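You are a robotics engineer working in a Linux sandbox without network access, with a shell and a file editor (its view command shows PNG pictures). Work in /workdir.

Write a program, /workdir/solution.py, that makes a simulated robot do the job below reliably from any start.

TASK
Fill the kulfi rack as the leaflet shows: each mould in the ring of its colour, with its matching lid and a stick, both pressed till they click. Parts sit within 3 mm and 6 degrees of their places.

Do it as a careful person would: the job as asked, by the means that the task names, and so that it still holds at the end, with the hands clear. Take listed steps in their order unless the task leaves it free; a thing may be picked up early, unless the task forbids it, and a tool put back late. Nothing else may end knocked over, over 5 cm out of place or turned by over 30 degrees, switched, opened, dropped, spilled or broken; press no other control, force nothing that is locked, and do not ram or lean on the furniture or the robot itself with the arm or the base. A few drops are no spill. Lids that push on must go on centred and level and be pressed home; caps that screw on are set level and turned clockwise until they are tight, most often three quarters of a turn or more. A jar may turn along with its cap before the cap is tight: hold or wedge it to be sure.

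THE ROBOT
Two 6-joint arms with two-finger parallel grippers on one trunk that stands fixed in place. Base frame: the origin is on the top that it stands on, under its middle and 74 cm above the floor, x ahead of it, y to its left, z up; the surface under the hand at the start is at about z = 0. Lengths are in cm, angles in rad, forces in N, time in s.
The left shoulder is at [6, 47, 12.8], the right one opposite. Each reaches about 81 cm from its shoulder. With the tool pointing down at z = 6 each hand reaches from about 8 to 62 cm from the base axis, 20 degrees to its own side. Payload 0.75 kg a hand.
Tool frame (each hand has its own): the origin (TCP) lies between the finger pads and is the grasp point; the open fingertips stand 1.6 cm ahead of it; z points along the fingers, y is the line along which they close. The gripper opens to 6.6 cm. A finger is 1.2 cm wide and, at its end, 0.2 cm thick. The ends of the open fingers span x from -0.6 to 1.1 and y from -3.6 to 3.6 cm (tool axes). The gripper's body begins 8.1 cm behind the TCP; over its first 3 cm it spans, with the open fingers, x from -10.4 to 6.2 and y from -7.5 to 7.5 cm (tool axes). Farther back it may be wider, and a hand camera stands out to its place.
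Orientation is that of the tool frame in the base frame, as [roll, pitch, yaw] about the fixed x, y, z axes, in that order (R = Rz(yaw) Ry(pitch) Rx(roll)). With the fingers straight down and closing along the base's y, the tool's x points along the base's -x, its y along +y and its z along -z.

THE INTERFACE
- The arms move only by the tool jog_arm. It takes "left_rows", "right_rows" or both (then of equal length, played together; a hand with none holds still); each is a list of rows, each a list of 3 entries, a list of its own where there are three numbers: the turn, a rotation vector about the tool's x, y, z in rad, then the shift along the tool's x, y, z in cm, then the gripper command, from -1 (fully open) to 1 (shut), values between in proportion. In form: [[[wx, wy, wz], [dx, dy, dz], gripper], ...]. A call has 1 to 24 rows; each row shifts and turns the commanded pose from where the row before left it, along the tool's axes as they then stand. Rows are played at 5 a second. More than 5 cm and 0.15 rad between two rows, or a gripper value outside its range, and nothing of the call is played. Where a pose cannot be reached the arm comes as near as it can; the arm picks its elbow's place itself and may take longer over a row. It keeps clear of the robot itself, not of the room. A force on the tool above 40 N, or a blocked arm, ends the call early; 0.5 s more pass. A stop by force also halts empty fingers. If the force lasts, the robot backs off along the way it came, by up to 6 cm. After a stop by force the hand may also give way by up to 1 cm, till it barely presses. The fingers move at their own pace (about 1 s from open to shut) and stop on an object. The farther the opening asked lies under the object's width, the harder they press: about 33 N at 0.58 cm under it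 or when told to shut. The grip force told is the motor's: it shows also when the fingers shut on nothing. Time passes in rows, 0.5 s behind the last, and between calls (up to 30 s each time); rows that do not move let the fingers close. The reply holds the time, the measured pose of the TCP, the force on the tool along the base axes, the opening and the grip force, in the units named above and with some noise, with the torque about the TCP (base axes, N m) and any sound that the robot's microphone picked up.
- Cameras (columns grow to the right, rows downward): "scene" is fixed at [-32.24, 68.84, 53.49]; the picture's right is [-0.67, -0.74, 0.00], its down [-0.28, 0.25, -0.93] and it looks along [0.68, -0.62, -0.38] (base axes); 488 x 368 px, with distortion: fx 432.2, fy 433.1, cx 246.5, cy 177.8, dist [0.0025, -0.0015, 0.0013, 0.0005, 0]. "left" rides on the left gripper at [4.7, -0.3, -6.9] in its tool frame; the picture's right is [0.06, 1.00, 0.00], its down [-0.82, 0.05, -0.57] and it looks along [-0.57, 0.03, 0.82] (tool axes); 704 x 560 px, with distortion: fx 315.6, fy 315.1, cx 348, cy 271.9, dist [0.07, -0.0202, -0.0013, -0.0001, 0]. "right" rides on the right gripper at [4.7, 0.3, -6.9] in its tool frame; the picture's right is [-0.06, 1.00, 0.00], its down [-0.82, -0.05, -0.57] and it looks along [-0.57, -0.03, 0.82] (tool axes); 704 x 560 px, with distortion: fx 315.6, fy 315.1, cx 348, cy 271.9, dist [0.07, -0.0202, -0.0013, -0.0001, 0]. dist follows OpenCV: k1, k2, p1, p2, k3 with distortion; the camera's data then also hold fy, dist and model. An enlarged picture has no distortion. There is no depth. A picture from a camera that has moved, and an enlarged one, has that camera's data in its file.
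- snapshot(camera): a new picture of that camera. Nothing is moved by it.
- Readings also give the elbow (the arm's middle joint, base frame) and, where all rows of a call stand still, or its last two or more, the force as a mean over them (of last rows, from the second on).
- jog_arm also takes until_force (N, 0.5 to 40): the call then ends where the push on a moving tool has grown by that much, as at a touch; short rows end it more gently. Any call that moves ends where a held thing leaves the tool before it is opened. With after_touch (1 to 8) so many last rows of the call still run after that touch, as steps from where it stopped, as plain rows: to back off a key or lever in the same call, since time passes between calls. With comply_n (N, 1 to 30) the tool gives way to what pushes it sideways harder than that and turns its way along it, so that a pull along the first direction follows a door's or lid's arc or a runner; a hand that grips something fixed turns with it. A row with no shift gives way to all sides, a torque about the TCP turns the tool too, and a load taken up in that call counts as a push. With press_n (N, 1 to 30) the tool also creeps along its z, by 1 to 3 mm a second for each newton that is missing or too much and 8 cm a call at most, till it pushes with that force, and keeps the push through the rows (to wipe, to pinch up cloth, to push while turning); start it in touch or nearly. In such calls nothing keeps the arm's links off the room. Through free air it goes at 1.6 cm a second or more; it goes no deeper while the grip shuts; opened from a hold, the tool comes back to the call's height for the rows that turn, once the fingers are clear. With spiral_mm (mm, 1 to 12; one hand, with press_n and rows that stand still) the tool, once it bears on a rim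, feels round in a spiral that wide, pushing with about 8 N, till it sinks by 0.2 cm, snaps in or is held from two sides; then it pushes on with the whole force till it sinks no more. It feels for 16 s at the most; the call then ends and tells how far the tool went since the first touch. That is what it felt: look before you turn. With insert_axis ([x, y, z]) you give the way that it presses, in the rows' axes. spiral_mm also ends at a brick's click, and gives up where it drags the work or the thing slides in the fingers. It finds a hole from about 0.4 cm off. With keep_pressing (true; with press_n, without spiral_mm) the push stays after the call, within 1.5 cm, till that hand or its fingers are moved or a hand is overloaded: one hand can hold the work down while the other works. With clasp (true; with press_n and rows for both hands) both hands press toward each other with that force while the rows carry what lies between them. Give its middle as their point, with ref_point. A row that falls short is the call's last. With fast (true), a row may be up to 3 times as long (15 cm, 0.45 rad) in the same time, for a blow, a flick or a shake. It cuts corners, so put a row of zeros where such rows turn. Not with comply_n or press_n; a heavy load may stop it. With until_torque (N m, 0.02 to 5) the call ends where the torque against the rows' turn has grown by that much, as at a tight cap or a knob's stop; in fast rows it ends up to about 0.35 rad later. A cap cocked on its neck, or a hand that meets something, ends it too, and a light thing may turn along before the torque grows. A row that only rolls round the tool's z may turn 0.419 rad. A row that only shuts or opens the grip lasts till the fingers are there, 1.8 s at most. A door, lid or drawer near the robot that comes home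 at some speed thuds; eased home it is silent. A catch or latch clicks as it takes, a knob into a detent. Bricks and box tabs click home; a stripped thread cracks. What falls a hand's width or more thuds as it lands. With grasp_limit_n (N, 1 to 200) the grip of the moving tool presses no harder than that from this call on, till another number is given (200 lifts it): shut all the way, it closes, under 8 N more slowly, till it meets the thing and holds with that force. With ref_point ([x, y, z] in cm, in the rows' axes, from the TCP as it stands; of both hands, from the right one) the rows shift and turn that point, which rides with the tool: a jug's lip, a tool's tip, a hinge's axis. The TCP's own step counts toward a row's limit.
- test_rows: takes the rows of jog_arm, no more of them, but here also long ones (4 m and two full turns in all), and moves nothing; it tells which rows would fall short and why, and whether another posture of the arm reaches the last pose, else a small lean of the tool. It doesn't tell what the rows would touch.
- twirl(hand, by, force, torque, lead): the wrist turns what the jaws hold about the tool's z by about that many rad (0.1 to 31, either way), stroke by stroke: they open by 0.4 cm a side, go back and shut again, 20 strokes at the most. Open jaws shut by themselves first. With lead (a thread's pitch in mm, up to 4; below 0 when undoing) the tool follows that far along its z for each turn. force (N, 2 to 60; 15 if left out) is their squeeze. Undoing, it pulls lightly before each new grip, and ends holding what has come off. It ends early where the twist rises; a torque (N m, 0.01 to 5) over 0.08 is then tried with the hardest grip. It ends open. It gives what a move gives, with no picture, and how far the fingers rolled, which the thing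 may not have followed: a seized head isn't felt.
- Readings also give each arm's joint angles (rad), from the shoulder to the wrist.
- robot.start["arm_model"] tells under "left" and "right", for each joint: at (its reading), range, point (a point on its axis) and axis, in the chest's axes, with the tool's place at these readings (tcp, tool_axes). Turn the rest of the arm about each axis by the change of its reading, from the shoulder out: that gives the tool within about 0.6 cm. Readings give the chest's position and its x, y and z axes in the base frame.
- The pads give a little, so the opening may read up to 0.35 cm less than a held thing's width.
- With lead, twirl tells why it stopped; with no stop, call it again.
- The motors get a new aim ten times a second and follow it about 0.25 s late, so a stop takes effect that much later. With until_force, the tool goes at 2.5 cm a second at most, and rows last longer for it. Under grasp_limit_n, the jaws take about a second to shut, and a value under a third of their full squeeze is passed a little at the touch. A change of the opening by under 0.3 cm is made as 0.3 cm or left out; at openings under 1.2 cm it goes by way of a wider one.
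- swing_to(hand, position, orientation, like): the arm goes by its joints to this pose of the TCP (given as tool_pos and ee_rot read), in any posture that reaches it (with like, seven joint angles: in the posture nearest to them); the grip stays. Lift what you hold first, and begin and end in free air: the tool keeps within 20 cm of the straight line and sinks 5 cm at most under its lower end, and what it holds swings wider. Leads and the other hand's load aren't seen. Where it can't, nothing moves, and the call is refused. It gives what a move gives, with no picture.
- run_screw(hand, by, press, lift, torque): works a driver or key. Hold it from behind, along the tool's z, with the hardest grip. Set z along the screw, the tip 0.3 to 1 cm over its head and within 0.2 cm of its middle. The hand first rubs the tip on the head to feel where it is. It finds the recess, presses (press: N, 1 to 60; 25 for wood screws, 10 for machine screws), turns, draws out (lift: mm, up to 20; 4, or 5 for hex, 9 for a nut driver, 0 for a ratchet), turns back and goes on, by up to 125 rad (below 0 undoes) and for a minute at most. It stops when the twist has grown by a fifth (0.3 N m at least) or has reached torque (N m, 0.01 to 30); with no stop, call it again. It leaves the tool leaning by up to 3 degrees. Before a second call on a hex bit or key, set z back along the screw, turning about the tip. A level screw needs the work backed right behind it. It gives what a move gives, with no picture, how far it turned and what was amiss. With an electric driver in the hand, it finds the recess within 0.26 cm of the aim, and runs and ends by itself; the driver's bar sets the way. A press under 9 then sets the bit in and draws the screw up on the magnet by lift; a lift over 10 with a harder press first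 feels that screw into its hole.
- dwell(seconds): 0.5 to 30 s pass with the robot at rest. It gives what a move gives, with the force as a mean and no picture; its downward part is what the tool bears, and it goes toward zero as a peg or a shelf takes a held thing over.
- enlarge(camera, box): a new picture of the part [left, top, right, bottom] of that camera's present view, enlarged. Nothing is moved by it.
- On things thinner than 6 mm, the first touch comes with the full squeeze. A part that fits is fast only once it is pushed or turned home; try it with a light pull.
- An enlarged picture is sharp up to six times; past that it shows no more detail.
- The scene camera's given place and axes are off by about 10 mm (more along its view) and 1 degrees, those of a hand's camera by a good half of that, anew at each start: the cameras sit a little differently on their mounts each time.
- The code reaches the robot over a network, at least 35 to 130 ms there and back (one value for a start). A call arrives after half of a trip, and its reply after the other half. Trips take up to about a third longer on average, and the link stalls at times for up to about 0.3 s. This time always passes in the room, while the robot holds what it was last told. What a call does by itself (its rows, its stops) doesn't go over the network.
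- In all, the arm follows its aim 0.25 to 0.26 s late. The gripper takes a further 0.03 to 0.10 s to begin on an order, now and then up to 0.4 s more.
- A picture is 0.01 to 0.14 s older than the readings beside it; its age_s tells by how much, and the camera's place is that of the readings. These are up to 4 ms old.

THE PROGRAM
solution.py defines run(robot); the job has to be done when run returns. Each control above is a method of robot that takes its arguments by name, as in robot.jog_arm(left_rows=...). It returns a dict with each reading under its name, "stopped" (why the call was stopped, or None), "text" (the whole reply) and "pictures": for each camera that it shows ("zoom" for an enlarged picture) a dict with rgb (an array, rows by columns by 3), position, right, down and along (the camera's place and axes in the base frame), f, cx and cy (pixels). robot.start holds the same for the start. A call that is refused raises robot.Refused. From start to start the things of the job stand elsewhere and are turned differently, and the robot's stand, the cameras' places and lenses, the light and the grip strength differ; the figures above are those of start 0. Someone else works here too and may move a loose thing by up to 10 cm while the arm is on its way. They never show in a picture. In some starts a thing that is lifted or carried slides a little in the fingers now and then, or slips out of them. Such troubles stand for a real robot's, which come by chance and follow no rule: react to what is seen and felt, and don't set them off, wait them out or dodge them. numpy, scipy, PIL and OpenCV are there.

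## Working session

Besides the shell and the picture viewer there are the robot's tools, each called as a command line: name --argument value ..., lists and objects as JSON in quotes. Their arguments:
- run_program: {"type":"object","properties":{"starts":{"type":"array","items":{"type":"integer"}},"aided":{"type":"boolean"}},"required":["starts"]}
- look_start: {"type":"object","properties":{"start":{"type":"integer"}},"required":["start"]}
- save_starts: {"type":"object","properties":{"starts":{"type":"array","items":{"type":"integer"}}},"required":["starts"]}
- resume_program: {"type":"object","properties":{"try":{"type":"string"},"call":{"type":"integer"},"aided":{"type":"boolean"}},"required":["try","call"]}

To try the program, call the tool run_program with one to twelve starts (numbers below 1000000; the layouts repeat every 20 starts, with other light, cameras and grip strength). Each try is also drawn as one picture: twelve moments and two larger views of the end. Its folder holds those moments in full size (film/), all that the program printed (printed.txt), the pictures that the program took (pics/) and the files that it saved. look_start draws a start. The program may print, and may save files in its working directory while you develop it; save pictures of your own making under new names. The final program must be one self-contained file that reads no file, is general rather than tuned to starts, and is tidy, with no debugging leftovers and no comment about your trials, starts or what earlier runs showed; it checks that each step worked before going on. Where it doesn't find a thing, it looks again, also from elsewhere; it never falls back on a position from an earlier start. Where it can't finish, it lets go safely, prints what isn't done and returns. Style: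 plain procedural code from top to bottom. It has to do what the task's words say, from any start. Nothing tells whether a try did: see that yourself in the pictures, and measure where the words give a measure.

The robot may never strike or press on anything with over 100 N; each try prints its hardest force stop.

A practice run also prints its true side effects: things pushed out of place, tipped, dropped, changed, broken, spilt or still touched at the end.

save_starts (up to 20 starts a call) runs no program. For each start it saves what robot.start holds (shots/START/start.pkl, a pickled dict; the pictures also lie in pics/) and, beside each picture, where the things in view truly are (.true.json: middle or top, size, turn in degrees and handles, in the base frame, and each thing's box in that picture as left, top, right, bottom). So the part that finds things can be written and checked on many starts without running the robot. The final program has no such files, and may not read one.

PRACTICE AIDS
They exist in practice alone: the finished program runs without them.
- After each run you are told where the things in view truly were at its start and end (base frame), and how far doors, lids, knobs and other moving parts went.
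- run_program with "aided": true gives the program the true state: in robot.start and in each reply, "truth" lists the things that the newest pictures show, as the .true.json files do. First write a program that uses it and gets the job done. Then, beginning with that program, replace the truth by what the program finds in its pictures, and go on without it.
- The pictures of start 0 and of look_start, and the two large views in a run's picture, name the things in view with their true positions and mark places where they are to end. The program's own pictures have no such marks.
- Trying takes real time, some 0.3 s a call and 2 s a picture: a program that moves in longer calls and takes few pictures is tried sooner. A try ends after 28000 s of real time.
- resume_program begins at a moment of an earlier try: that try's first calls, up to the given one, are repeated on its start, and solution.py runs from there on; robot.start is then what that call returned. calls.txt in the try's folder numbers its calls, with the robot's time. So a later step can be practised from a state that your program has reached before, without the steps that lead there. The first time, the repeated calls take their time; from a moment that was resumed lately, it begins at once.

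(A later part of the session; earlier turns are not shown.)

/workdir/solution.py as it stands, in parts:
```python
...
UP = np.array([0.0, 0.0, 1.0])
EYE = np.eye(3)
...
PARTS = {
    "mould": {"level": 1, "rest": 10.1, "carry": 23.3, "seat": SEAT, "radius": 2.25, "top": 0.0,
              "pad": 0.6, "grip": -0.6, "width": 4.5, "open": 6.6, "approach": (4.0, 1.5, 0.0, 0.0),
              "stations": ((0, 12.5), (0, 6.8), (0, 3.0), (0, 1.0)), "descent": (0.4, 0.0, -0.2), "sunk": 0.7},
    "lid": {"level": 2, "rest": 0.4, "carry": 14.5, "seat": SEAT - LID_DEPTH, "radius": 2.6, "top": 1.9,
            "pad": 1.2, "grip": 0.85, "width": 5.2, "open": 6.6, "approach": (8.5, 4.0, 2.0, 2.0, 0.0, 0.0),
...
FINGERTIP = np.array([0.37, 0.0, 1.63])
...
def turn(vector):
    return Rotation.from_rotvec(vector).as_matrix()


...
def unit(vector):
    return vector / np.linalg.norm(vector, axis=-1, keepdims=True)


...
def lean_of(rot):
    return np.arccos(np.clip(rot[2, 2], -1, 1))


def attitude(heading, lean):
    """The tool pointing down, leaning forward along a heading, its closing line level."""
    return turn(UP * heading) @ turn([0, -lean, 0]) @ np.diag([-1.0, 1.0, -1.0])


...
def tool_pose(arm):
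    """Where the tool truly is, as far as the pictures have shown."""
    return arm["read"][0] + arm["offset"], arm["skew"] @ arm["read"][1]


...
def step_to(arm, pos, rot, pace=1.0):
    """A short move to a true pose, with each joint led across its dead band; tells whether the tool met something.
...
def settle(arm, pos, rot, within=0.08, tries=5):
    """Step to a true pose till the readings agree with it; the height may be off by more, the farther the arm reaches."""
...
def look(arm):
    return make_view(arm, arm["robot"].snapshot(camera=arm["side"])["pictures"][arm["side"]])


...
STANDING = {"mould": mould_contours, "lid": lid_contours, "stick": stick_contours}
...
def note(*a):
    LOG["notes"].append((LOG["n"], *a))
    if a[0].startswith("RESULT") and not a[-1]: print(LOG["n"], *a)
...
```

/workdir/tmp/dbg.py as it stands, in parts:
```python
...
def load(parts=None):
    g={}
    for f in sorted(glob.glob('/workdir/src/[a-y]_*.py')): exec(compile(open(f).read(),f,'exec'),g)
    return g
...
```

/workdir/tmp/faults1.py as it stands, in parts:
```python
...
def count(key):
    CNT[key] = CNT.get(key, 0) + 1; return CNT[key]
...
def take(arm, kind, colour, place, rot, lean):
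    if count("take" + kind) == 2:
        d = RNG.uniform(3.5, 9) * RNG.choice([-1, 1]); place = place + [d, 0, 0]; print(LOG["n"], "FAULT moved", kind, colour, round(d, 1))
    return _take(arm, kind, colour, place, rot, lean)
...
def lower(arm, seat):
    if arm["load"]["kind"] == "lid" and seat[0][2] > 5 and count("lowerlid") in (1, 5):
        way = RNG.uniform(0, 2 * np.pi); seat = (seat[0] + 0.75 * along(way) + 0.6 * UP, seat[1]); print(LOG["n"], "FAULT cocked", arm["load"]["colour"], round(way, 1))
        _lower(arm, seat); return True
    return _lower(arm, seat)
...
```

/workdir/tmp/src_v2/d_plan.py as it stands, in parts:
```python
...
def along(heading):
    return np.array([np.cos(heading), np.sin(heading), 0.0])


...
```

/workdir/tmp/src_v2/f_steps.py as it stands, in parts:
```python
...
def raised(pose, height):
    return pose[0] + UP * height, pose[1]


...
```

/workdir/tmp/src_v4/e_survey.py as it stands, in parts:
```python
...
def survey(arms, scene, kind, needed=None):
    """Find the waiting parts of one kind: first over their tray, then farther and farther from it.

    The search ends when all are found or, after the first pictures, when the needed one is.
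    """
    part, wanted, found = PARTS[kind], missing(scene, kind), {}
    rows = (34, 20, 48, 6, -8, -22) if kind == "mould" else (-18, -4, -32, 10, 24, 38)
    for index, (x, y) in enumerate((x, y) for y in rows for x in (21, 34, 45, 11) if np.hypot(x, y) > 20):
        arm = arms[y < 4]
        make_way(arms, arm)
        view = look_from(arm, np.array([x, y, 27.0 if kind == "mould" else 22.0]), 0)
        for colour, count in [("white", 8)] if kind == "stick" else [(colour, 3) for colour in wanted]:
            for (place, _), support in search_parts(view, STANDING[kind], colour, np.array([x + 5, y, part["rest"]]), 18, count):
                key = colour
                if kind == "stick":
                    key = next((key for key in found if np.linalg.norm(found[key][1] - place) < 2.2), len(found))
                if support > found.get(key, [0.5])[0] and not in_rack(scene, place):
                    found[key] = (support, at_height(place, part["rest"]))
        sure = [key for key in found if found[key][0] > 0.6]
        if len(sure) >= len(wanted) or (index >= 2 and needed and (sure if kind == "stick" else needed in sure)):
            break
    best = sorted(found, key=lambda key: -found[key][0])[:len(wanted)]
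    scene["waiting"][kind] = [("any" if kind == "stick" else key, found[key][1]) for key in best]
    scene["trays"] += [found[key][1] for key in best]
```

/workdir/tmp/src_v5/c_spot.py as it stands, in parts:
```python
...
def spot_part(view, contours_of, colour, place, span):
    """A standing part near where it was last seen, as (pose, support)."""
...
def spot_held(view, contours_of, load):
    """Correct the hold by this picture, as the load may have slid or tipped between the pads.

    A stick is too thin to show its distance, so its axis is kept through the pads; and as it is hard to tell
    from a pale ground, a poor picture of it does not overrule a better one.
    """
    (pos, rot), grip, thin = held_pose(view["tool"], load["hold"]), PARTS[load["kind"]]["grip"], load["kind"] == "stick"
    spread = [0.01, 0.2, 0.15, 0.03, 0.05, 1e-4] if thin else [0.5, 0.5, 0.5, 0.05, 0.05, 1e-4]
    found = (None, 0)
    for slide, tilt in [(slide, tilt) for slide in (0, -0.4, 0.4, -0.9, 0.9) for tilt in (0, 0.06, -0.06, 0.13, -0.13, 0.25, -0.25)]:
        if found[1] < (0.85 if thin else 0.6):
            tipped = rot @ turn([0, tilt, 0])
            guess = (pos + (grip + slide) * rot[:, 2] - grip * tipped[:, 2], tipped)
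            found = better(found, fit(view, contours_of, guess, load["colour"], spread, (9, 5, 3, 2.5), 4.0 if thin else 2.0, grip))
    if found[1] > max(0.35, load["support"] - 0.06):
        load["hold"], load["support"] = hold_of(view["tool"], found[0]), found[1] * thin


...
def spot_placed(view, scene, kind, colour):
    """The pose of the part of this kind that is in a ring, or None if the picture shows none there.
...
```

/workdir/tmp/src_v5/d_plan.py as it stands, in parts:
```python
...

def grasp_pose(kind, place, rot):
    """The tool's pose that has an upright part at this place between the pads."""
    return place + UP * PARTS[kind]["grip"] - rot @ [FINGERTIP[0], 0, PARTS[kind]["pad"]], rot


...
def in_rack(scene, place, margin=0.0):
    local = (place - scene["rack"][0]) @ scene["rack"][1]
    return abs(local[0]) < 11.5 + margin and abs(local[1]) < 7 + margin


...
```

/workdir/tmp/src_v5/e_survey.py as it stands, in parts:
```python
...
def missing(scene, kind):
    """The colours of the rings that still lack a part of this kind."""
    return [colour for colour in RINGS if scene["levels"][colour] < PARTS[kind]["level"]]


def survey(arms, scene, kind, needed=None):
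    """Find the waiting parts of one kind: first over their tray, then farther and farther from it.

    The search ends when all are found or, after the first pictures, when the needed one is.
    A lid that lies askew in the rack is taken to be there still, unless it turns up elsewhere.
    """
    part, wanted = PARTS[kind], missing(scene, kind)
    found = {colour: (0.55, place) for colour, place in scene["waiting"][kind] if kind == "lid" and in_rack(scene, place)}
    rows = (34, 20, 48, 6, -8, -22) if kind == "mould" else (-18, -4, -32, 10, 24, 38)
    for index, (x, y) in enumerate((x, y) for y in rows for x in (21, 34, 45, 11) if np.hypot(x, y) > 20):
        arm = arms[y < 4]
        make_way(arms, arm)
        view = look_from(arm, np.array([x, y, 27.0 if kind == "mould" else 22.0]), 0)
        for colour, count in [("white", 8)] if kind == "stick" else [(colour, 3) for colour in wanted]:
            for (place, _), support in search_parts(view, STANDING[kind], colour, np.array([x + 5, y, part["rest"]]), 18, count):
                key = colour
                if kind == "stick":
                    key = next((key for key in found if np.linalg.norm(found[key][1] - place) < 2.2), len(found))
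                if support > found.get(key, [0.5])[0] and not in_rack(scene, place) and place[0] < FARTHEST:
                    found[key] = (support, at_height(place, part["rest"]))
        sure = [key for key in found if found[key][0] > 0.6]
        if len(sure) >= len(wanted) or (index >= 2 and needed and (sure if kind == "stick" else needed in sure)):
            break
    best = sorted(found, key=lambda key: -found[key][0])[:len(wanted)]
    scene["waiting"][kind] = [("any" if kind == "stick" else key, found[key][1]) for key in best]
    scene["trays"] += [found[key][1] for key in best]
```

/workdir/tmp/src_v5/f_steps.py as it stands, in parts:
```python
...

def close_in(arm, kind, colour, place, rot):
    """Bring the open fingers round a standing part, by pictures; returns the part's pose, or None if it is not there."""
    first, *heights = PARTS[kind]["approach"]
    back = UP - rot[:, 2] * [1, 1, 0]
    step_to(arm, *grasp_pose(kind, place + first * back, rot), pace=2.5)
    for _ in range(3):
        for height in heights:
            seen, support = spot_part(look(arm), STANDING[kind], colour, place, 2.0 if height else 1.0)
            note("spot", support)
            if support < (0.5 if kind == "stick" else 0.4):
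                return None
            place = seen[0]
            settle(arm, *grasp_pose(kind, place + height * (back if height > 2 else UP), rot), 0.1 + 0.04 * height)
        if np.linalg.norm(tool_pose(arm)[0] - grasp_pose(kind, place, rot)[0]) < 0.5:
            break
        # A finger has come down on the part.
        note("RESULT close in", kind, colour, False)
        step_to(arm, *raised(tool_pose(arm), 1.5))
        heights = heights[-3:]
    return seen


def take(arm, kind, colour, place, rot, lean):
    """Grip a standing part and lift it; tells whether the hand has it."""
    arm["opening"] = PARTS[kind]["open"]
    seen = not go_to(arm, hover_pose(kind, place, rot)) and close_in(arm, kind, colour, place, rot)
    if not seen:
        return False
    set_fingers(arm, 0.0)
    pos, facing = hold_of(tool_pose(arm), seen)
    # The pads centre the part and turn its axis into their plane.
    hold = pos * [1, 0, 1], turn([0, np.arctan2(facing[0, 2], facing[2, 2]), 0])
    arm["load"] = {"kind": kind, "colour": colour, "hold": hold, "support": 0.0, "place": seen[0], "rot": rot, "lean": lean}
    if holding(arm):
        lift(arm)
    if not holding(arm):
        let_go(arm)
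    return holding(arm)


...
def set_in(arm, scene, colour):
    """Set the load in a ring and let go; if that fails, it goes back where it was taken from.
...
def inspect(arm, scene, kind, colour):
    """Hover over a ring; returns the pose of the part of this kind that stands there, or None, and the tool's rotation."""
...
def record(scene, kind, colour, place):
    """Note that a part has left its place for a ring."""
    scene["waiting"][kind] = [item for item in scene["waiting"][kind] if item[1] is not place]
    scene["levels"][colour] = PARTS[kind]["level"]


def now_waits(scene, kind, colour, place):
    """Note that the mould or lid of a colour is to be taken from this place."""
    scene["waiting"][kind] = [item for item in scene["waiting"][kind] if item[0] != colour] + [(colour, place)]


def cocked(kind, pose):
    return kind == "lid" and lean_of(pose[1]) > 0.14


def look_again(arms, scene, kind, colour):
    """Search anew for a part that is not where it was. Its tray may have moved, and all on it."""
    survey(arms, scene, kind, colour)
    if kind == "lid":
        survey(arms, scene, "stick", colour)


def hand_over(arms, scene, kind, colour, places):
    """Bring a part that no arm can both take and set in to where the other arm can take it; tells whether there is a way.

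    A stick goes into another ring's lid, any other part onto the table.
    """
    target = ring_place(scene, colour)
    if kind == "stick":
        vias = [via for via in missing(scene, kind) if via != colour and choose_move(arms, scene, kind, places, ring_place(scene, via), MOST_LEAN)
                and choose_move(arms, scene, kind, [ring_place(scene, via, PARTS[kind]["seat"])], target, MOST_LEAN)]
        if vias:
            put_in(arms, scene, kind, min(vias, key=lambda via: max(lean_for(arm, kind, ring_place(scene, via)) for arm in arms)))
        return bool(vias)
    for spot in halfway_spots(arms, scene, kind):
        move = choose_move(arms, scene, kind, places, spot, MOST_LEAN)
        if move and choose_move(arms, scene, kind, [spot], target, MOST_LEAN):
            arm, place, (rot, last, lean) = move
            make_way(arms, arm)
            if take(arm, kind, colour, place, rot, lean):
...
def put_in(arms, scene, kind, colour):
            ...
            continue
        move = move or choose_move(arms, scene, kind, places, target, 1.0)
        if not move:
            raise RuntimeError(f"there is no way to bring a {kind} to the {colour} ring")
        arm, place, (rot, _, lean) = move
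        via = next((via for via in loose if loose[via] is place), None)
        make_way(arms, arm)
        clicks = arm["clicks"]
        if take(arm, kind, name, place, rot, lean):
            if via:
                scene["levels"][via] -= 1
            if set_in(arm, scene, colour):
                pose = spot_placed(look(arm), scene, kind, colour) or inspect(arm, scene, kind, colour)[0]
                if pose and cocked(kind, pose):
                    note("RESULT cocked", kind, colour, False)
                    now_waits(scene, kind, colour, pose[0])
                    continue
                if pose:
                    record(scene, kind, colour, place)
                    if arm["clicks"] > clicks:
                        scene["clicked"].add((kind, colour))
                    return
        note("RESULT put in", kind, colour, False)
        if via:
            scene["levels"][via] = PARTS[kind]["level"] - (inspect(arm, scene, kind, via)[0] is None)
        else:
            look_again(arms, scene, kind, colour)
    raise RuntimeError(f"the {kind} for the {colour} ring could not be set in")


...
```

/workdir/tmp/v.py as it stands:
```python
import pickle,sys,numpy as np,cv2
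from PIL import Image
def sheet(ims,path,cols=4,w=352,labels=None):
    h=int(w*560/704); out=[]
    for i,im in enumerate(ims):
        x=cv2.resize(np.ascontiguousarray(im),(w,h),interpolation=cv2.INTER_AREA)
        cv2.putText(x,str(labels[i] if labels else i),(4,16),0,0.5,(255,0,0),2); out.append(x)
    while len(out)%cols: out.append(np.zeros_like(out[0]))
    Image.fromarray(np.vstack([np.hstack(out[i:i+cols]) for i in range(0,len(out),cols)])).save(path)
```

```bash
cd /workdir; python3 - <<'E'
def sub(p, old, new, n=1):
    s=open(p).read(); assert s.count(old)==n, (p, old, s.count(old)); open(p,'w').write(s.replace(old,new))
def between(p, a, b, new):
    s=open(p).read(); i=s.index(a); j=s.index(b,i); open(p,'w').write(s[:i]+new+s[j:])
sub('src/e_survey.py','''    part, wanted = PARTS[kind], missing(scene, kind)
    found = {colour: (0.55, place) for colour, place in scene["waiting"][kind] if kind == "lid" and in_rack(scene, place)}
''','''    part, wanted, found = PARTS[kind], missing(scene, kind), {}
''')
sub('src/e_survey.py','''    A lid that lies askew in the rack is taken to be there still, unless it turns up elsewhere.
''','')
sub('src/c_spot.py','max(0.35, load["support"] - 0.06)','max(0.45, load["support"] - 0.06)')
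sub('src/d_plan.py','''def grasp_pose(kind, place, rot):
    """The tool's pose that has an upright part at this place between the pads."""
    return place + UP * PARTS[kind]["grip"] - rot @ [FINGERTIP[0], 0, PARTS[kind]["pad"]], rot
''','''def grasp_pose(kind, place, rot, axis=UP):
    """The tool's pose that has a part at this place between the pads, with the closing line turned square to its axis."""
    rot = turn((rot[:, 1] @ axis) * np.cross(axis, rot[:, 1])) @ rot
    return place + axis * PARTS[kind]["grip"] - rot @ [FINGERTIP[0], 0, PARTS[kind]["pad"]], rot
''')
F='src/f_steps.py'
sub(F,'''def cocked(kind, pose):
    return kind == "lid" and lean_of(pose[1]) > 0.14


''','')
between(F,'def close_in(','def take(','''def cocked(kind, pose):
    return kind == "lid" and lean_of(pose[1]) > 0.14


def close_in(arm, kind, colour, place, rot):
    """Bring the open fingers round a standing part, by pictures; returns the part's pose, or None if it is not there."""
    first, *heights = PARTS[kind]["approach"]
    back, seen = rot[:, 2] * [1, 1, 0], (place, EYE)
    step_to(arm, *grasp_pose(kind, place + first * (UP - back), rot), pace=2.5)
    for _ in range(3):
        for height in heights:
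            seen, support = spot_part(look(arm), STANDING[kind], colour, seen[0], 2.0 if height else 1.0)
            note("spot", support)
            if support < (0.5 if kind == "stick" else 0.4) or abs(seen[0][2] - place[2]) > 1.4:
                return None
            axis = seen[1][:, 2] if cocked(kind, seen) else UP
            pose = grasp_pose(kind, seen[0] + height * (axis - (height > 2) * back), rot, axis)
            settle(arm, *pose, 0.1 + 0.04 * height)
        if np.linalg.norm(tool_pose(arm)[0] - pose[0]) < 0.5:
            break
        # A finger has come down on the part.
        note("RESULT close in", kind, colour, False)
        step_to(arm, *raised(tool_pose(arm), 1.5))
        heights = heights[-3:]
    return seen


''')
between(F,'''        if take(arm, kind, name, place, rot, lean):''','''        note("RESULT put in"''','''        taken = take(arm, kind, name, place, rot, lean)
        if taken and via:
            scene["levels"][via] -= 1
        if (taken and set_in(arm, scene, colour)) or (kind == "lid" and in_rack(scene, place)):
            pose = spot_placed(look(arm), scene, kind, colour) or inspect(arm, scene, kind, colour)[0]
            if pose and cocked(kind, pose):
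                note("RESULT cocked", kind, colour, False)
                now_waits(scene, kind, colour, pose[0])
                continue
            if pose:
                record(scene, kind, colour, place)
                if arm["clicks"] > clicks:
                    scene["clicked"].add((kind, colour))
                return
''')
sub('tmp/faults1.py','0.75 * along(way) + 0.6 * UP','0.55 * along(way) + 0.3 * UP')
sub('tmp/faults1.py','''if count("take" + kind) == 2:''','''if abs(place[2] - PARTS[kind]["rest"]) < 1 and count("take" + kind) == 2:''')
E
python3 - <<'E'
import sys; sys.path.insert(0,'/workdir/tmp')
from dbg import *
S=load(); globals().update(S)
rot=attitude(0.3,0.5); axis=unit(np.array([0.2,0.3,1]))
r=grasp_pose('lid',np.zeros(3),rot,axis)[1]; print(rot[:,1]@axis, r[:,1]@axis)
E
cd /workdir; python3 tmp/build.py dev; cat tmp/faults1.py >> solution.py
```

```text
0.214011086407562 0.006626586844779267
```

run_program --starts '[211,212,213,214,215,216]' --aided true

```text
start 211: the program ran to its end; ended at 366 s after 295 calls; force stops 0; side effects: none; picture: runs/025_start211/film.png
truly, at the start (base frame, cm): kulfi rack middle [29.4, 9.5, 2.8], turned 140.0 degrees; pink kulfi mould middle [24.5, 31.0, 5.3], turned -90.0 degrees; yellow kulfi mould middle [37.5, 41.5, 5.3], turned -90.0 degrees; green kulfi mould middle [41.5, 31.0, 5.3], turned -90.0 degrees; orange kulfi mould middle [33.0, 31.0, 5.3], turned -90.0 degrees; blue kulfi mould middle [28.5, 41.5, 5.3], turned -90.0 degrees; pink mould lid middle [39.3, -16.4, 1.2], turned -86.0 degrees; kulfi stick middle [25.6, -24.2, 4.9], turned -86.0 degrees; yellow mould lid middle [25.6, -10.9, 1.2], turned -86.0 degrees; kulfi stick middle [30.4, -23.9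, 4.9], turned -86.0 degrees; green mould lid middle [30.3, -17.0, 1.2], turned -86.0 degrees; kulfi stick middle [35.2, -23.6, 4.9], turned -86.0 degrees; orange mould lid middle [43.1, -9.8, 1.2], turned -86.0 degrees; kulfi stick middle [40.0, -23.3, 4.9], turned -86.0 degrees; blue mould lid middle [34.4, -10.3, 1.2], turned -86.0 degrees; kulfi stick middle [44.8, -23.0, 4.9], turned -86.0 degrees
truly, at the end (base frame, cm): kulfi rack middle [29.4, 9.5, 2.8], turned 140.0 degrees; pink kulfi mould middle [33.1, 2.2, 5.8], turned -107.0 degrees; yellow kulfi mould middle [27.2, 6.9, 5.8], turned -139.0 degrees; green kulfi mould middle [23.4, 16.0, 7.5], turned 161.0 degrees; orange kulfi mould middle [33.0, 31.0, 5.3], turned -90.0 degrees; blue kulfi mould middle [28.5, 41.5, 5.3], turned -90.0 degrees; pink mould lid middle [39.3, -16.4, 1.2], turned -86.0 degrees; kulfi stick middle [25.6, -24.2, 4.9], turned -86.0 degrees; yellow mould lid middle [25.6, -10.9, 1.2], turned -86.0 degrees; kulfi stick middle [30.4, -23.9, 4.9], turned -86.0 degrees; green mould lid middle [30.3, -17.0, 1.2], turned -86.0 degrees; kulfi stick middle [35.2, -23.6, 4.9], turned -86.0 degrees; orange mould lid middle [43.1, -9.8, 1.2], turned -86.0 degrees; kulfi stick middle [40.0, -23.3, 4.9], turned -86.0 degrees; blue mould lid middle [34.4, -10.3, 1.2], turned -86.0 degrees; kulfi stick middle [44.8, -23.0, 4.9], turned -86.0 degrees
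83 FAULT moved mould yellow -8.5
87 RESULT put in mould yellow False
136 FAULT rack 3.3 2.7 0.29
146 RESULT set in mould green seat True held False False
158 RESULT put in mould green False
Stopped: no mould for the green ring was found.
Not done: green ring: no mould; orange ring: no mould; blue ring: no mould; pink ring: no lid; yellow ring: no lid; green ring: no lid; orange ring: no lid; blue ring: no lid; pink ring: no stick; yellow ring: no stick; green ring: no stick; orange ring: no stick; blue ring: no stick
cpu 79 calls 295

start 212: the program ran to its end; ended at 961 s after 917 calls; force stops 0; side effects: none; picture: runs/025_start212/film.png
truly, at the start (base frame, cm): kulfi rack middle [37.4, 10.8, 2.8], turned -42.0 degrees; pink kulfi mould middle [24.5, 31.0, 5.3], turned -90.0 degrees; yellow kulfi mould middle [37.5, 41.5, 5.3], turned -90.0 degrees; green kulfi mould middle [41.5, 31.0, 5.3], turned -90.0 degrees; orange kulfi mould middle [33.0, 31.0, 5.3], turned -90.0 degrees; blue kulfi mould middle [28.5, 41.5, 5.3], turned -90.0 degrees; pink mould lid middle [38.4, -16.2, 1.2], turned -90.0 degrees; kulfi stick middle [24.3, -23.1, 4.9], turned -90.0 degrees; yellow mould lid middle [25.1, -9.8, 1.2], turned -90.0 degrees; kulfi stick middle [29.1, -23.1, 4.9], turned -90.0 degrees; green mould lid middle [29.4, -16.2, 1.2], turned -90.0 degrees; kulfi stick middle [33.9, -23.1, 4.9], turned -90.0 degrees; orange mould lid middle [42.7, -9.9, 1.2], turned -90.0 degrees; kulfi stick middle [38.7, -23.1, 4.9], turned -90.0 degrees; blue mould lid middle [33.9, -9.8, 1.2], turned -90.0 degrees; kulfi stick middle [43.5, -23.2, 4.9], turned -90.0 degrees
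truly, at the end (base frame, cm): kulfi rack middle [37.4, 10.8, 2.8], turned -42.0 degrees; pink kulfi mould middle [33.9, 18.4, 5.8], turned -97.0 degrees; yellow kulfi mould middle [39.6, 13.1, 5.8], turned -127.0 degrees; green kulfi mould middle [45.3, 8.2, 5.8], turned -112.0 degrees; orange kulfi mould middle [32.4, 10.8, 5.8], turned -114.0 degrees; blue kulfi mould middle [38.0, 5.8, 5.8], turned -130.0 degrees; pink mould lid middle [33.9, 18.4, 10.5], turned -51.0 degrees; kulfi stick middle [33.9, 18.4, 11.2], turned -83.0 degrees; yellow mould lid middle [39.6, 13.1, 10.5], turned -71.0 degrees; kulfi stick middle [45.3, 8.2, 11.2], turned -57.0 degrees; green mould lid middle [45.3, 8.2, 10.5], turned -44.0 degrees; kulfi stick middle [39.6, 13.1, 11.2], turned -66.0 degrees; orange mould lid middle [32.4, 10.8, 10.5], turned -21.0 degrees; kulfi stick middle [32.4, 10.8, 11.2], turned -73.0 degrees; blue mould lid middle [38.0, 5.8, 10.5], turned -45.0 degrees; kulfi stick middle [38.0, 5.8, 11.2], turned -67.0 degrees
67 FAULT moved mould yellow 5.1
71 RESULT put in mould yellow False
121 FAULT rack 6.8 5.4 -0.06
123 RESULT set in mould pink seat False held True False
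239 FAULT moved lid pink -4.0
242 RESULT put in lid pink False
277 FAULT cocked pink 4.4
284 RESULT cocked lid pink False
333 FAULT rack 7.7 3.0 -0.28
335 RESULT set in lid yellow seat False held True False
414 FAULT cocked orange 5.9
486 FAULT rack 4.1 4.3 -0.07
605 FAULT moved stick any 4.3
619 FAULT rack 7.2 5.3 0.25
621 RESULT set in stick blue seat False held True False
689 RESULT put in stick blue False
858 FAULT rack 4.3 4.8 -0.16
The rack is filled, and all lids and sticks have clicked.
cpu 87 calls 917

start 213: the program ran to its end; ended at 840 s after 769 calls; force stops 0; side effects: none; picture: runs/025_start213/film.png
truly, at the start (base frame, cm): kulfi rack middle [28.5, 9.1, 2.8], turned -30.0 degrees; pink kulfi mould middle [23.5, 32.1, 5.3], turned -99.0 degrees; yellow kulfi mould middle [38.0, 40.4, 5.3], turned -99.0 degrees; green kulfi mould middle [40.3, 29.4, 5.3], turned -99.0 degrees; orange kulfi mould middle [31.9, 30.7, 5.3], turned -99.0 degrees; blue kulfi mould middle [29.1, 41.8, 5.3], turned -99.0 degrees; pink mould lid middle [38.3, -15.5, 1.2], turned -87.0 degrees; kulfi stick middle [24.6, -23.2, 4.9], turned -87.0 degrees; yellow mould lid middle [24.6, -9.9, 1.2], turned -87.0 degrees; kulfi stick middle [29.4, -22.9, 4.9], turned -87.0 degrees; green mould lid middle [29.3, -16.0, 1.2], turned -87.0 degrees; kulfi stick middle [34.2, -22.7, 4.9], turned -87.0 degrees; orange mould lid middle [42.2, -8.9, 1.2], turned -87.0 degrees; kulfi stick middle [39.0, -22.4, 4.9], turned -87.0 degrees; blue mould lid middle [33.4, -9.4, 1.2], turned -87.0 degrees; kulfi stick middle [43.8, -22.1, 4.9], turned -87.0 degrees
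truly, at the end (base frame, cm): kulfi rack middle [28.5, 9.1, 2.8], turned -30.0 degrees; pink kulfi mould middle [23.5, 15.8, 5.8], turned -114.0 degrees; yellow kulfi mould middle [30.2, 11.9, 5.8], turned -139.0 degrees; green kulfi mould middle [36.7, 8.2, 5.8], turned -118.0 degrees; orange kulfi mould middle [23.5, 8.2, 5.8], turned -130.0 degrees; blue kulfi mould middle [30.2, 4.4, 5.8], turned -143.0 degrees; pink mould lid middle [23.5, 15.8, 10.5], turned 35.0 degrees; kulfi stick middle [23.5, 15.8, 11.2], turned -78.0 degrees; yellow mould lid middle [30.2, 11.9, 10.5], turned -93.0 degrees; kulfi stick middle [30.2, 11.9, 11.2], turned -72.0 degrees; green mould lid middle [36.7, 8.2, 10.5], turned 61.0 degrees; orange mould lid middle [23.5, 8.2, 10.5], turned -63.0 degrees; kulfi stick middle [23.5, 8.2, 11.2], turned -50.0 degrees; blue mould lid middle [30.2, 4.4, 10.5], turned -86.0 degrees; kulfi stick middle [30.2, 4.4, 11.2], turned -55.0 degrees; teal t-shirt middle [36.1, -45.2, 3.2], its own corners (two of the hem, then the upper outer ends) [[36.5, -53.1, 0.1], [35.7, -45.9, 0.1], [45.9, -40.3, 0.1], [28.4, -50.7, 0.1]], the middle of its top edge [38.3, -36.8, 0.5], 20% lying open
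73 FAULT moved mould yellow -3.6
77 RESULT put in mould yellow False
129 FAULT rack 3.4 6.3 0.12
238 FAULT cocked pink 0.4
246 RESULT cocked lid pink False
281 FAULT moved lid yellow 6.1
286 RESULT put in lid yellow False
310 FAULT rack 3.4 4.6 -0.22
399 FAULT cocked orange 5.2
465 FAULT rack 9.3 0.2 -0.21
545 FAULT moved stick any -3.9
549 RESULT put in stick yellow False
599 FAULT rack 5.6 5.2 -0.03
713 FAULT rack 9.7 2.9 0.19
The rack is filled, and all lids and sticks have clicked.
cpu 68 calls 769

start 214: the program ran to its end; ended at 915 s after 862 calls; force stops 0; side effects: none; picture: runs/025_start214/film.png
truly, at the start (base frame, cm): kulfi rack middle [33.8, 8.0, 2.8], turned 58.0 degrees; pink kulfi mould middle [24.5, 31.0, 5.3], turned -90.0 degrees; yellow kulfi mould middle [37.5, 41.5, 5.3], turned -90.0 degrees; green kulfi mould middle [41.5, 31.0, 5.3], turned -90.0 degrees; orange kulfi mould middle [33.0, 31.0, 5.3], turned -90.0 degrees; blue kulfi mould middle [28.5, 41.5, 5.3], turned -90.0 degrees; pink mould lid middle [37.3, -19.0, 1.2], turned -92.0 degrees; kulfi stick middle [23.0, -25.4, 4.9], turned -92.0 degrees; yellow mould lid middle [24.2, -12.2, 1.2], turned -92.0 degrees; kulfi stick middle [27.8, -25.6, 4.9], turned -92.0 degrees; green mould lid middle [28.3, -18.7, 1.2], turned -92.0 degrees; kulfi stick middle [32.6, -25.7, 4.9], turned -92.0 degrees; orange mould lid middle [41.7, -12.7, 1.2], turned -92.0 degrees; kulfi stick middle [37.4, -25.9, 4.9], turned -92.0 degrees; blue mould lid middle [32.9, -12.4, 1.2], turned -92.0 degrees; kulfi stick middle [42.1, -26.0, 4.9], turned -92.0 degrees
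truly, at the end (base frame, cm): kulfi rack middle [33.8, 8.0, 2.8], turned 58.0 degrees; pink kulfi mould middle [26.9, 3.4, 5.8], turned -114.0 degrees; yellow kulfi mould middle [31.0, 9.7, 5.8], turned -136.0 degrees; green kulfi mould middle [35.1, 16.3, 5.8], turned -113.0 degrees; orange kulfi mould middle [34.5, 3.1, 5.8], turned -117.0 degrees; blue kulfi mould middle [38.6, 9.4, 5.8], turned -125.0 degrees; pink mould lid middle [26.9, 3.4, 10.5], turned 37.0 degrees; kulfi stick middle [35.1, 16.3, 11.2], turned -56.0 degrees; yellow mould lid middle [31.0, 9.7, 10.5], turned -97.0 degrees; kulfi stick middle [26.9, 3.4, 11.2], turned -70.0 degrees; green mould lid middle [35.1, 16.3, 10.5], turned -146.0 degrees; kulfi stick middle [38.6, 9.4, 11.2], turned -104.0 degrees; orange mould lid middle [34.5, 3.1, 10.5], turned -39.0 degrees; kulfi stick middle [31.0, 9.7, 11.2], turned -70.0 degrees; blue mould lid middle [38.6, 9.4, 10.5], turned -95.0 degrees; kulfi stick middle [34.5, 3.1, 11.2], turned -67.0 degrees
77 FAULT moved mould yellow 4.0
81 RESULT put in mould yellow False
128 FAULT rack 8.3 2.6 -0.06
130 RESULT set in mould green seat False held True False
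251 FAULT moved lid green -6.2
254 RESULT put in lid green False
300 FAULT cocked green 1.2
363 FAULT rack 9.3 2.9 0.13
365 RESULT set in lid yellow seat False held True False
454 FAULT cocked pink 2.9
494 FAULT rack 9.7 2.0 -0.17
613 FAULT moved stick any 5.4
626 FAULT rack 4.4 1.7 0.26
639 RESULT put in stick blue False
663 RESULT set in stick pink seat False held True False
819 FAULT rack 7.3 0.2 -0.14
The rack is filled, and all lids and sticks have clicked.
cpu 100 calls 862

start 215: the program ran to its end; ended at 883 s after 832 calls; force stops 0; side effects: none; picture: runs/025_start215/film.png
truly, at the start (base frame, cm): kulfi rack middle [33.2, 8.1, 2.8], turned 150.0 degrees; pink kulfi mould middle [25.5, 30.9, 5.3], turned -96.0 degrees; yellow kulfi mould middle [39.5, 40.0, 5.3], turned -96.0 degrees; green kulfi mould middle [42.5, 29.2, 5.3], turned -96.0 degrees; orange kulfi mould middle [34.0, 30.0, 5.3], turned -96.0 degrees; blue kulfi mould middle [30.5, 40.9, 5.3], turned -96.0 degrees; pink mould lid middle [37.5, -18.1, 1.2], turned -90.0 degrees; kulfi stick middle [23.4, -25.0, 4.9], turned -90.0 degrees; yellow mould lid middle [24.2, -11.7, 1.2], turned -90.0 degrees; kulfi stick middle [28.2, -25.0, 4.9], turned -90.0 degrees; green mould lid middle [28.5, -18.1, 1.2], turned -90.0 degrees; kulfi stick middle [33.0, -25.0, 4.9], turned -90.0 degrees; orange mould lid middle [41.8, -11.7, 1.2], turned -90.0 degrees; kulfi stick middle [37.8, -25.0, 4.9], turned -90.0 degrees; blue mould lid middle [33.0, -11.7, 1.2], turned -90.0 degrees; kulfi stick middle [42.6, -25.0, 4.9], turned -90.0 degrees
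truly, at the end (base frame, cm): kulfi rack middle [33.2, 8.1, 2.8], turned 150.0 degrees; pink kulfi mould middle [38.1, 1.4, 5.8], turned -112.0 degrees; yellow kulfi mould middle [31.5, 5.2, 5.8], turned -142.0 degrees; green kulfi mould middle [24.9, 8.9, 5.8], turned -134.0 degrees; orange kulfi mould middle [38.1, 9.1, 5.8], turned -116.0 degrees; blue kulfi mould middle [31.5, 12.9, 5.8], turned -136.0 degrees; pink mould lid middle [38.1, 1.4, 10.5], turned 49.0 degrees; kulfi stick middle [31.5, 12.9, 11.2], turned -99.0 degrees; yellow mould lid middle [31.5, 5.2, 10.5], turned -87.0 degrees; kulfi stick middle [24.9, 8.9, 11.2], turned -61.0 degrees; green mould lid middle [24.9, 8.9, 10.5], turned 61.0 degrees; kulfi stick middle [38.1, 9.1, 11.2], turned -89.0 degrees; orange mould lid middle [38.1, 9.1, 10.5], turned -51.0 degrees; kulfi stick middle [38.1, 1.4, 11.2], turned -68.0 degrees; blue mould lid middle [31.5, 12.9, 10.5], turned -105.0 degrees; kulfi stick middle [31.5, 5.2, 11.2], turned -57.0 degrees
70 FAULT moved mould yellow -8.8
74 RESULT put in mould yellow False
122 FAULT rack 7.7 4.7 0.15
124 RESULT set in mould green seat False held True False
241 FAULT cocked blue 5.4
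249 RESULT cocked lid blue False
283 FAULT moved lid orange -3.9
286 RESULT put in lid orange False
308 FAULT rack 8.2 5.7 -0.15
310 RESULT set in lid orange seat False held True False
394 FAULT cocked pink 6.0
410 RESULT cocked lid pink False
518 FAULT rack 7.6 3.4 0.18
603 FAULT moved stick any 5.4
645 RESULT put in stick green False
663 FAULT rack 6.8 5.7 0.2
665 RESULT set in stick green seat False held True False
792 FAULT rack 5.3 0.9 0.26
The rack is filled, and all lids and sticks have clicked.
cpu 87 calls 832

start 216: the program ran to its end; ended at 878 s after 827 calls; force stops 0; side effects: none; picture: runs/025_start216/film.png
truly, at the start (base frame, cm): kulfi rack middle [30.5, 9.8, 2.8], turned 115.0 degrees; pink kulfi mould middle [24.5, 31.0, 5.3], turned -90.0 degrees; yellow kulfi mould middle [37.5, 41.5, 5.3], turned -90.0 degrees; green kulfi mould middle [41.5, 31.0, 5.3], turned -90.0 degrees; orange kulfi mould middle [33.0, 31.0, 5.3], turned -90.0 degrees; blue kulfi mould middle [28.5, 41.5, 5.3], turned -90.0 degrees; pink mould lid middle [37.0, -17.7, 1.2], turned -90.0 degrees; kulfi stick middle [22.9, -24.6, 4.9], turned -90.0 degrees; yellow mould lid middle [23.6, -11.3, 1.2], turned -90.0 degrees; kulfi stick middle [27.7, -24.6, 4.9], turned -90.0 degrees; green mould lid middle [28.0, -17.7, 1.2], turned -90.0 degrees; kulfi stick middle [32.5, -24.6, 4.9], turned -90.0 degrees; orange mould lid middle [41.2, -11.2, 1.2], turned -90.0 degrees; kulfi stick middle [37.3, -24.6, 4.9], turned -90.0 degrees; blue mould lid middle [32.4, -11.3, 1.2], turned -90.0 degrees; kulfi stick middle [42.1, -24.5, 4.9], turned -90.0 degrees
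truly, at the end (base frame, cm): kulfi rack middle [30.5, 9.7, 2.8], turned 115.0 degrees; pink kulfi mould middle [30.7, 1.5, 5.8], turned -109.0 degrees; yellow kulfi mould middle [27.5, 8.5, 5.8], turned -138.0 degrees; green kulfi mould middle [24.4, 15.3, 5.8], turned -125.0 degrees; orange kulfi mould middle [35.1, 7.7, 5.8], turned -111.0 degrees; blue kulfi mould middle [32.0, 14.6, 5.8], turned -126.0 degrees; pink mould lid middle [30.7, 1.5, 10.5], turned 44.0 degrees; kulfi stick middle [32.0, 14.6, 11.2], turned -96.0 degrees; yellow mould lid middle [27.5, 8.5, 10.5], turned -102.0 degrees; kulfi stick middle [35.1, 7.7, 11.2], turned -73.0 degrees; green mould lid middle [24.4, 15.3, 10.5], turned 53.0 degrees; kulfi stick middle [24.4, 15.3, 11.2], turned -41.0 degrees; orange mould lid middle [35.1, 7.7, 10.5], turned -50.0 degrees; kulfi stick middle [27.5, 8.5, 11.2], turned -55.0 degrees; blue mould lid middle [32.0, 14.6, 10.5], turned -36.0 degrees; kulfi stick middle [30.7, 1.5, 11.2], turned -49.0 degrees
82 FAULT moved mould yellow 4.3
86 RESULT put in mould yellow False
138 FAULT rack 8.3 5.4 0.11
140 RESULT set in mould green seat False held True False
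264 FAULT cocked blue 3.6
272 FAULT moved lid green -5.4
276 RESULT put in lid green False
341 FAULT rack 6.1 4.5 0.27
343 RESULT set in lid orange seat False held True False
438 FAULT cocked pink 5.2
472 FAULT rack 7.8 3.9 -0.0
567 FAULT moved stick any 5.5
607 RESULT put in stick orange False
629 FAULT rack 3.4 3.1 -0.22
631 RESULT set in stick orange seat False held True False
769 FAULT rack 9.1 4.6 0.15
The rack is filled, and all lids and sticks have clicked.
cpu 89 calls 827
```

```bash
cd /workdir; python3 tmp/n.py 025_start211 136 150 green | cut -c1-230 | head -30; python3 - <<'E'
import sys; sys.path.insert(0,'/workdir/tmp')
from dbg import *
for pre in ('023','025'):
  out={}
  for d in sorted(glob.glob(f'/workdir/runs/{pre}*')):
    L=pickle.load(open(d+'/log.pkl','rb')); C={c[0]:c for c in L['calls']}
    st={x[0]:x for x in L['notes'] if x[1]=='station'}; ks=sorted(st)
    for x in L['notes']:
        if x[1]=='rack':
            ws=[w.split(':')[0] for w in C[x[0]][4]]
            if 'line_up' in ws:
                k=next((k for k in ks if k>x[0]),None)
                key=(st[k][2],st[k][4]) if k and k-x[0]<7 else 'fail'
            else: key='inspect' if 'inspect' in ws else 'collar'
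            out.setdefault(str(key),[]).append(round(x[2],2))
  for k,v in sorted(out.items()): print(pre,k,len(v),np.sort(v)[:7],np.median(v), np.sort(v)[-3:] if k=='fail' else '')
E
```

```text
136 l 3 [41.74 30.42 22.31] [-1.  0. -4.] 4.4   ['travel', 'lift']
137 l 11 [17.47  9.94 23.05] [-1.  6. -5.] 4.4   ['travel', 'set_in']
138 snap ['look_past_load', 'line_up'] mould_[17.32 10.28 23.27][-1. -1.]:0.83 rack_c[28.54  7.56  5.56][1. 0.]:0.39
      T [('grm', [18.3, 11.2, 18.5], 2)]
139 l 4 [20.66  7.76 22.81] [-3.  7. -6.] 4.4   ['step_to', 'settle'] station mould green 0 [0.18 0.01 0.01]
140 snap ['look_past_load', 'line_up'] mould_[20.5   8.14 23.02][1. 0.]:0.80 rack_c[28.69  7.69  5.59][1. 0.]:0.31
      T [('grm', [21.2, 8.9, 18.2], 1)]
141 l 7 [20.6   7.91 17.21] [ 0. -1.  3.] 4.4   ['step_to', 'settle'] station mould green 1 [-0.01  0.05  0.02]
142 snap ['look_past_load', 'line_up'] mould_[20.43  8.29 17.39][1. 0.]:0.83 rack_c[28.8   7.74  5.45][0. 0.]:0.36
      T [('grm', [21.1, 9.0, 12.6], 1)]
143 l 4 [20.74  7.57 15.14] [ 0. -2. 29.] 4.4   ['step_to', 'settle'] station mould green 2 [ 0.11 -0.37  1.71]
144 snap ['look_past_load', 'line_up'] seated[20.61  7.89 15.34][ 2. -1.]:0.78 rack_c[28.82  7.77  5.49][0. 0.]:0.35
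      T [('grm', [21.2, 8.9, 10.5], 3)]
145 l 3 [20.85  7.87 12.32] [ 1. -4. 22.] 3.79   ['step_to', 'settle'] station mould green 3 [ 0.23 -0.11  0.85]
146 l 2 [20.87  7.87 11.78] [ 2. -4. 28.] 3.72   ['step_to', 'lower'] lower mould green 0.4 [ 0.25 -0.11  0.91] RESULT set in mould green seat True held False False
147 l 6 [20.5   8.41 16.38] [-0. -1. -5.] 3.7   ['step_to', 'lift']
148 l 2 [20.5   8.42 16.51] [ 1. -1. -4.] 5.5   ['set_fingers', 'let_go']
149 l 4 [20.5   8.32 21.14] [ 0. -1. -4.] 5.5   ['step_to', 'withdraw']
150 snap ['put_in', 'fill_rack'] seated[20.54  8.11 10.71][0. 0.]:0.03 seated[20.04  8.81 10.08][-0. -0.]:0.03
      T [('grm', [23.4, 16.0, 7.5], 84)]
023 ('lid', 0) 60 [0.41 0.46 0.46 0.47 0.47 0.48 0.5 ] 0.58 
023 ('lid', 1) 60 [0.42 0.43 0.44 0.45 0.45 0.46 0.47] 0.555 
023 ('lid', 2) 60 [0.39 0.4  0.42 0.42 0.42 0.44 0.45] 0.535 
023 ('mould', 0) 60 [0.52 0.53 0.57 0.58 0.59 0.61 0.63] 0.75 
023 ('mould', 1) 60 [0.   0.52 0.57 0.59 0.59 0.6  0.63] 0.74 
023 ('mould', 2) 60 [0.23 0.58 0.61 0.63 0.64 0.64 0.64] 0.71 
023 ('mould', 3) 60 [0.38 0.49 0.5  0.5  0.5  0.53 0.54] 0.65 
023 ('stick', 0) 72 [0.49 0.52 0.52 0.53 0.53 0.54 0.54] 0.61 
023 ('stick', 1) 72 [0.39 0.41 0.42 0.43 0.44 0.45 0.46] 0.56 
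023 ('stick', 2) 72 [0.31 0.4  0.4  0.42 0.43 0.43 0.46] 0.565 
023 collar 178 [0.38 0.4  0.41 0.41 0.41 0.42 0.42] 0.53 
023 inspect 119 [0.42 0.45 0.46 0.46 0.48 0.49 0.49] 0.57 
025 ('lid', 0) 29 [0.39 0.42 0.45 0.49 0.49 0.5  0.51] 0.58 
025 ('lid', 1) 29 [0.33 0.45 0.45 0.47 0.48 0.49 0.49] 0.56 
025 ('lid', 2) 29 [0.32 0.39 0.39 0.41 0.43 0.46 0.47] 0.54 
025 ('mould', 0) 28 [0.39 0.53 0.58 0.59 0.6  0.64 0.69] 0.78 
025 ('mould', 1) 28 [0.31 0.41 0.44 0.61 0.62 0.67 0.68] 0.77 
025 ('mould', 2) 28 [0.35 0.51 0.57 0.6  0.6  0.65 0.66] 0.735 
025 ('mould', 3) 28 [0.34 0.49 0.51 0.51 0.52 0.53 0.55] 0.675 
025 ('stick', 0) 29 [0.41 0.5  0.52 0.55 0.56 0.56 0.57] 0.61 
025 ('stick', 1) 29 [0.41 0.43 0.47 0.47 0.49 0.5  0.5 ] 0.55 
025 ('stick', 2) 29 [0.4  0.44 0.45 0.49 0.5  0.51 0.51] 0.55 
025 collar 69 [0.4  0.4  0.44 0.44 0.44 0.45 0.45] 0.53 
025 fail 12 [0.01 0.02 0.06 0.06 0.07 0.07 0.09] 0.08 [0.13 0.17 0.25]
025 inspect 62 [0.06 0.06 0.06 0.07 0.07 0.1  0.1 ] 0.545 
```

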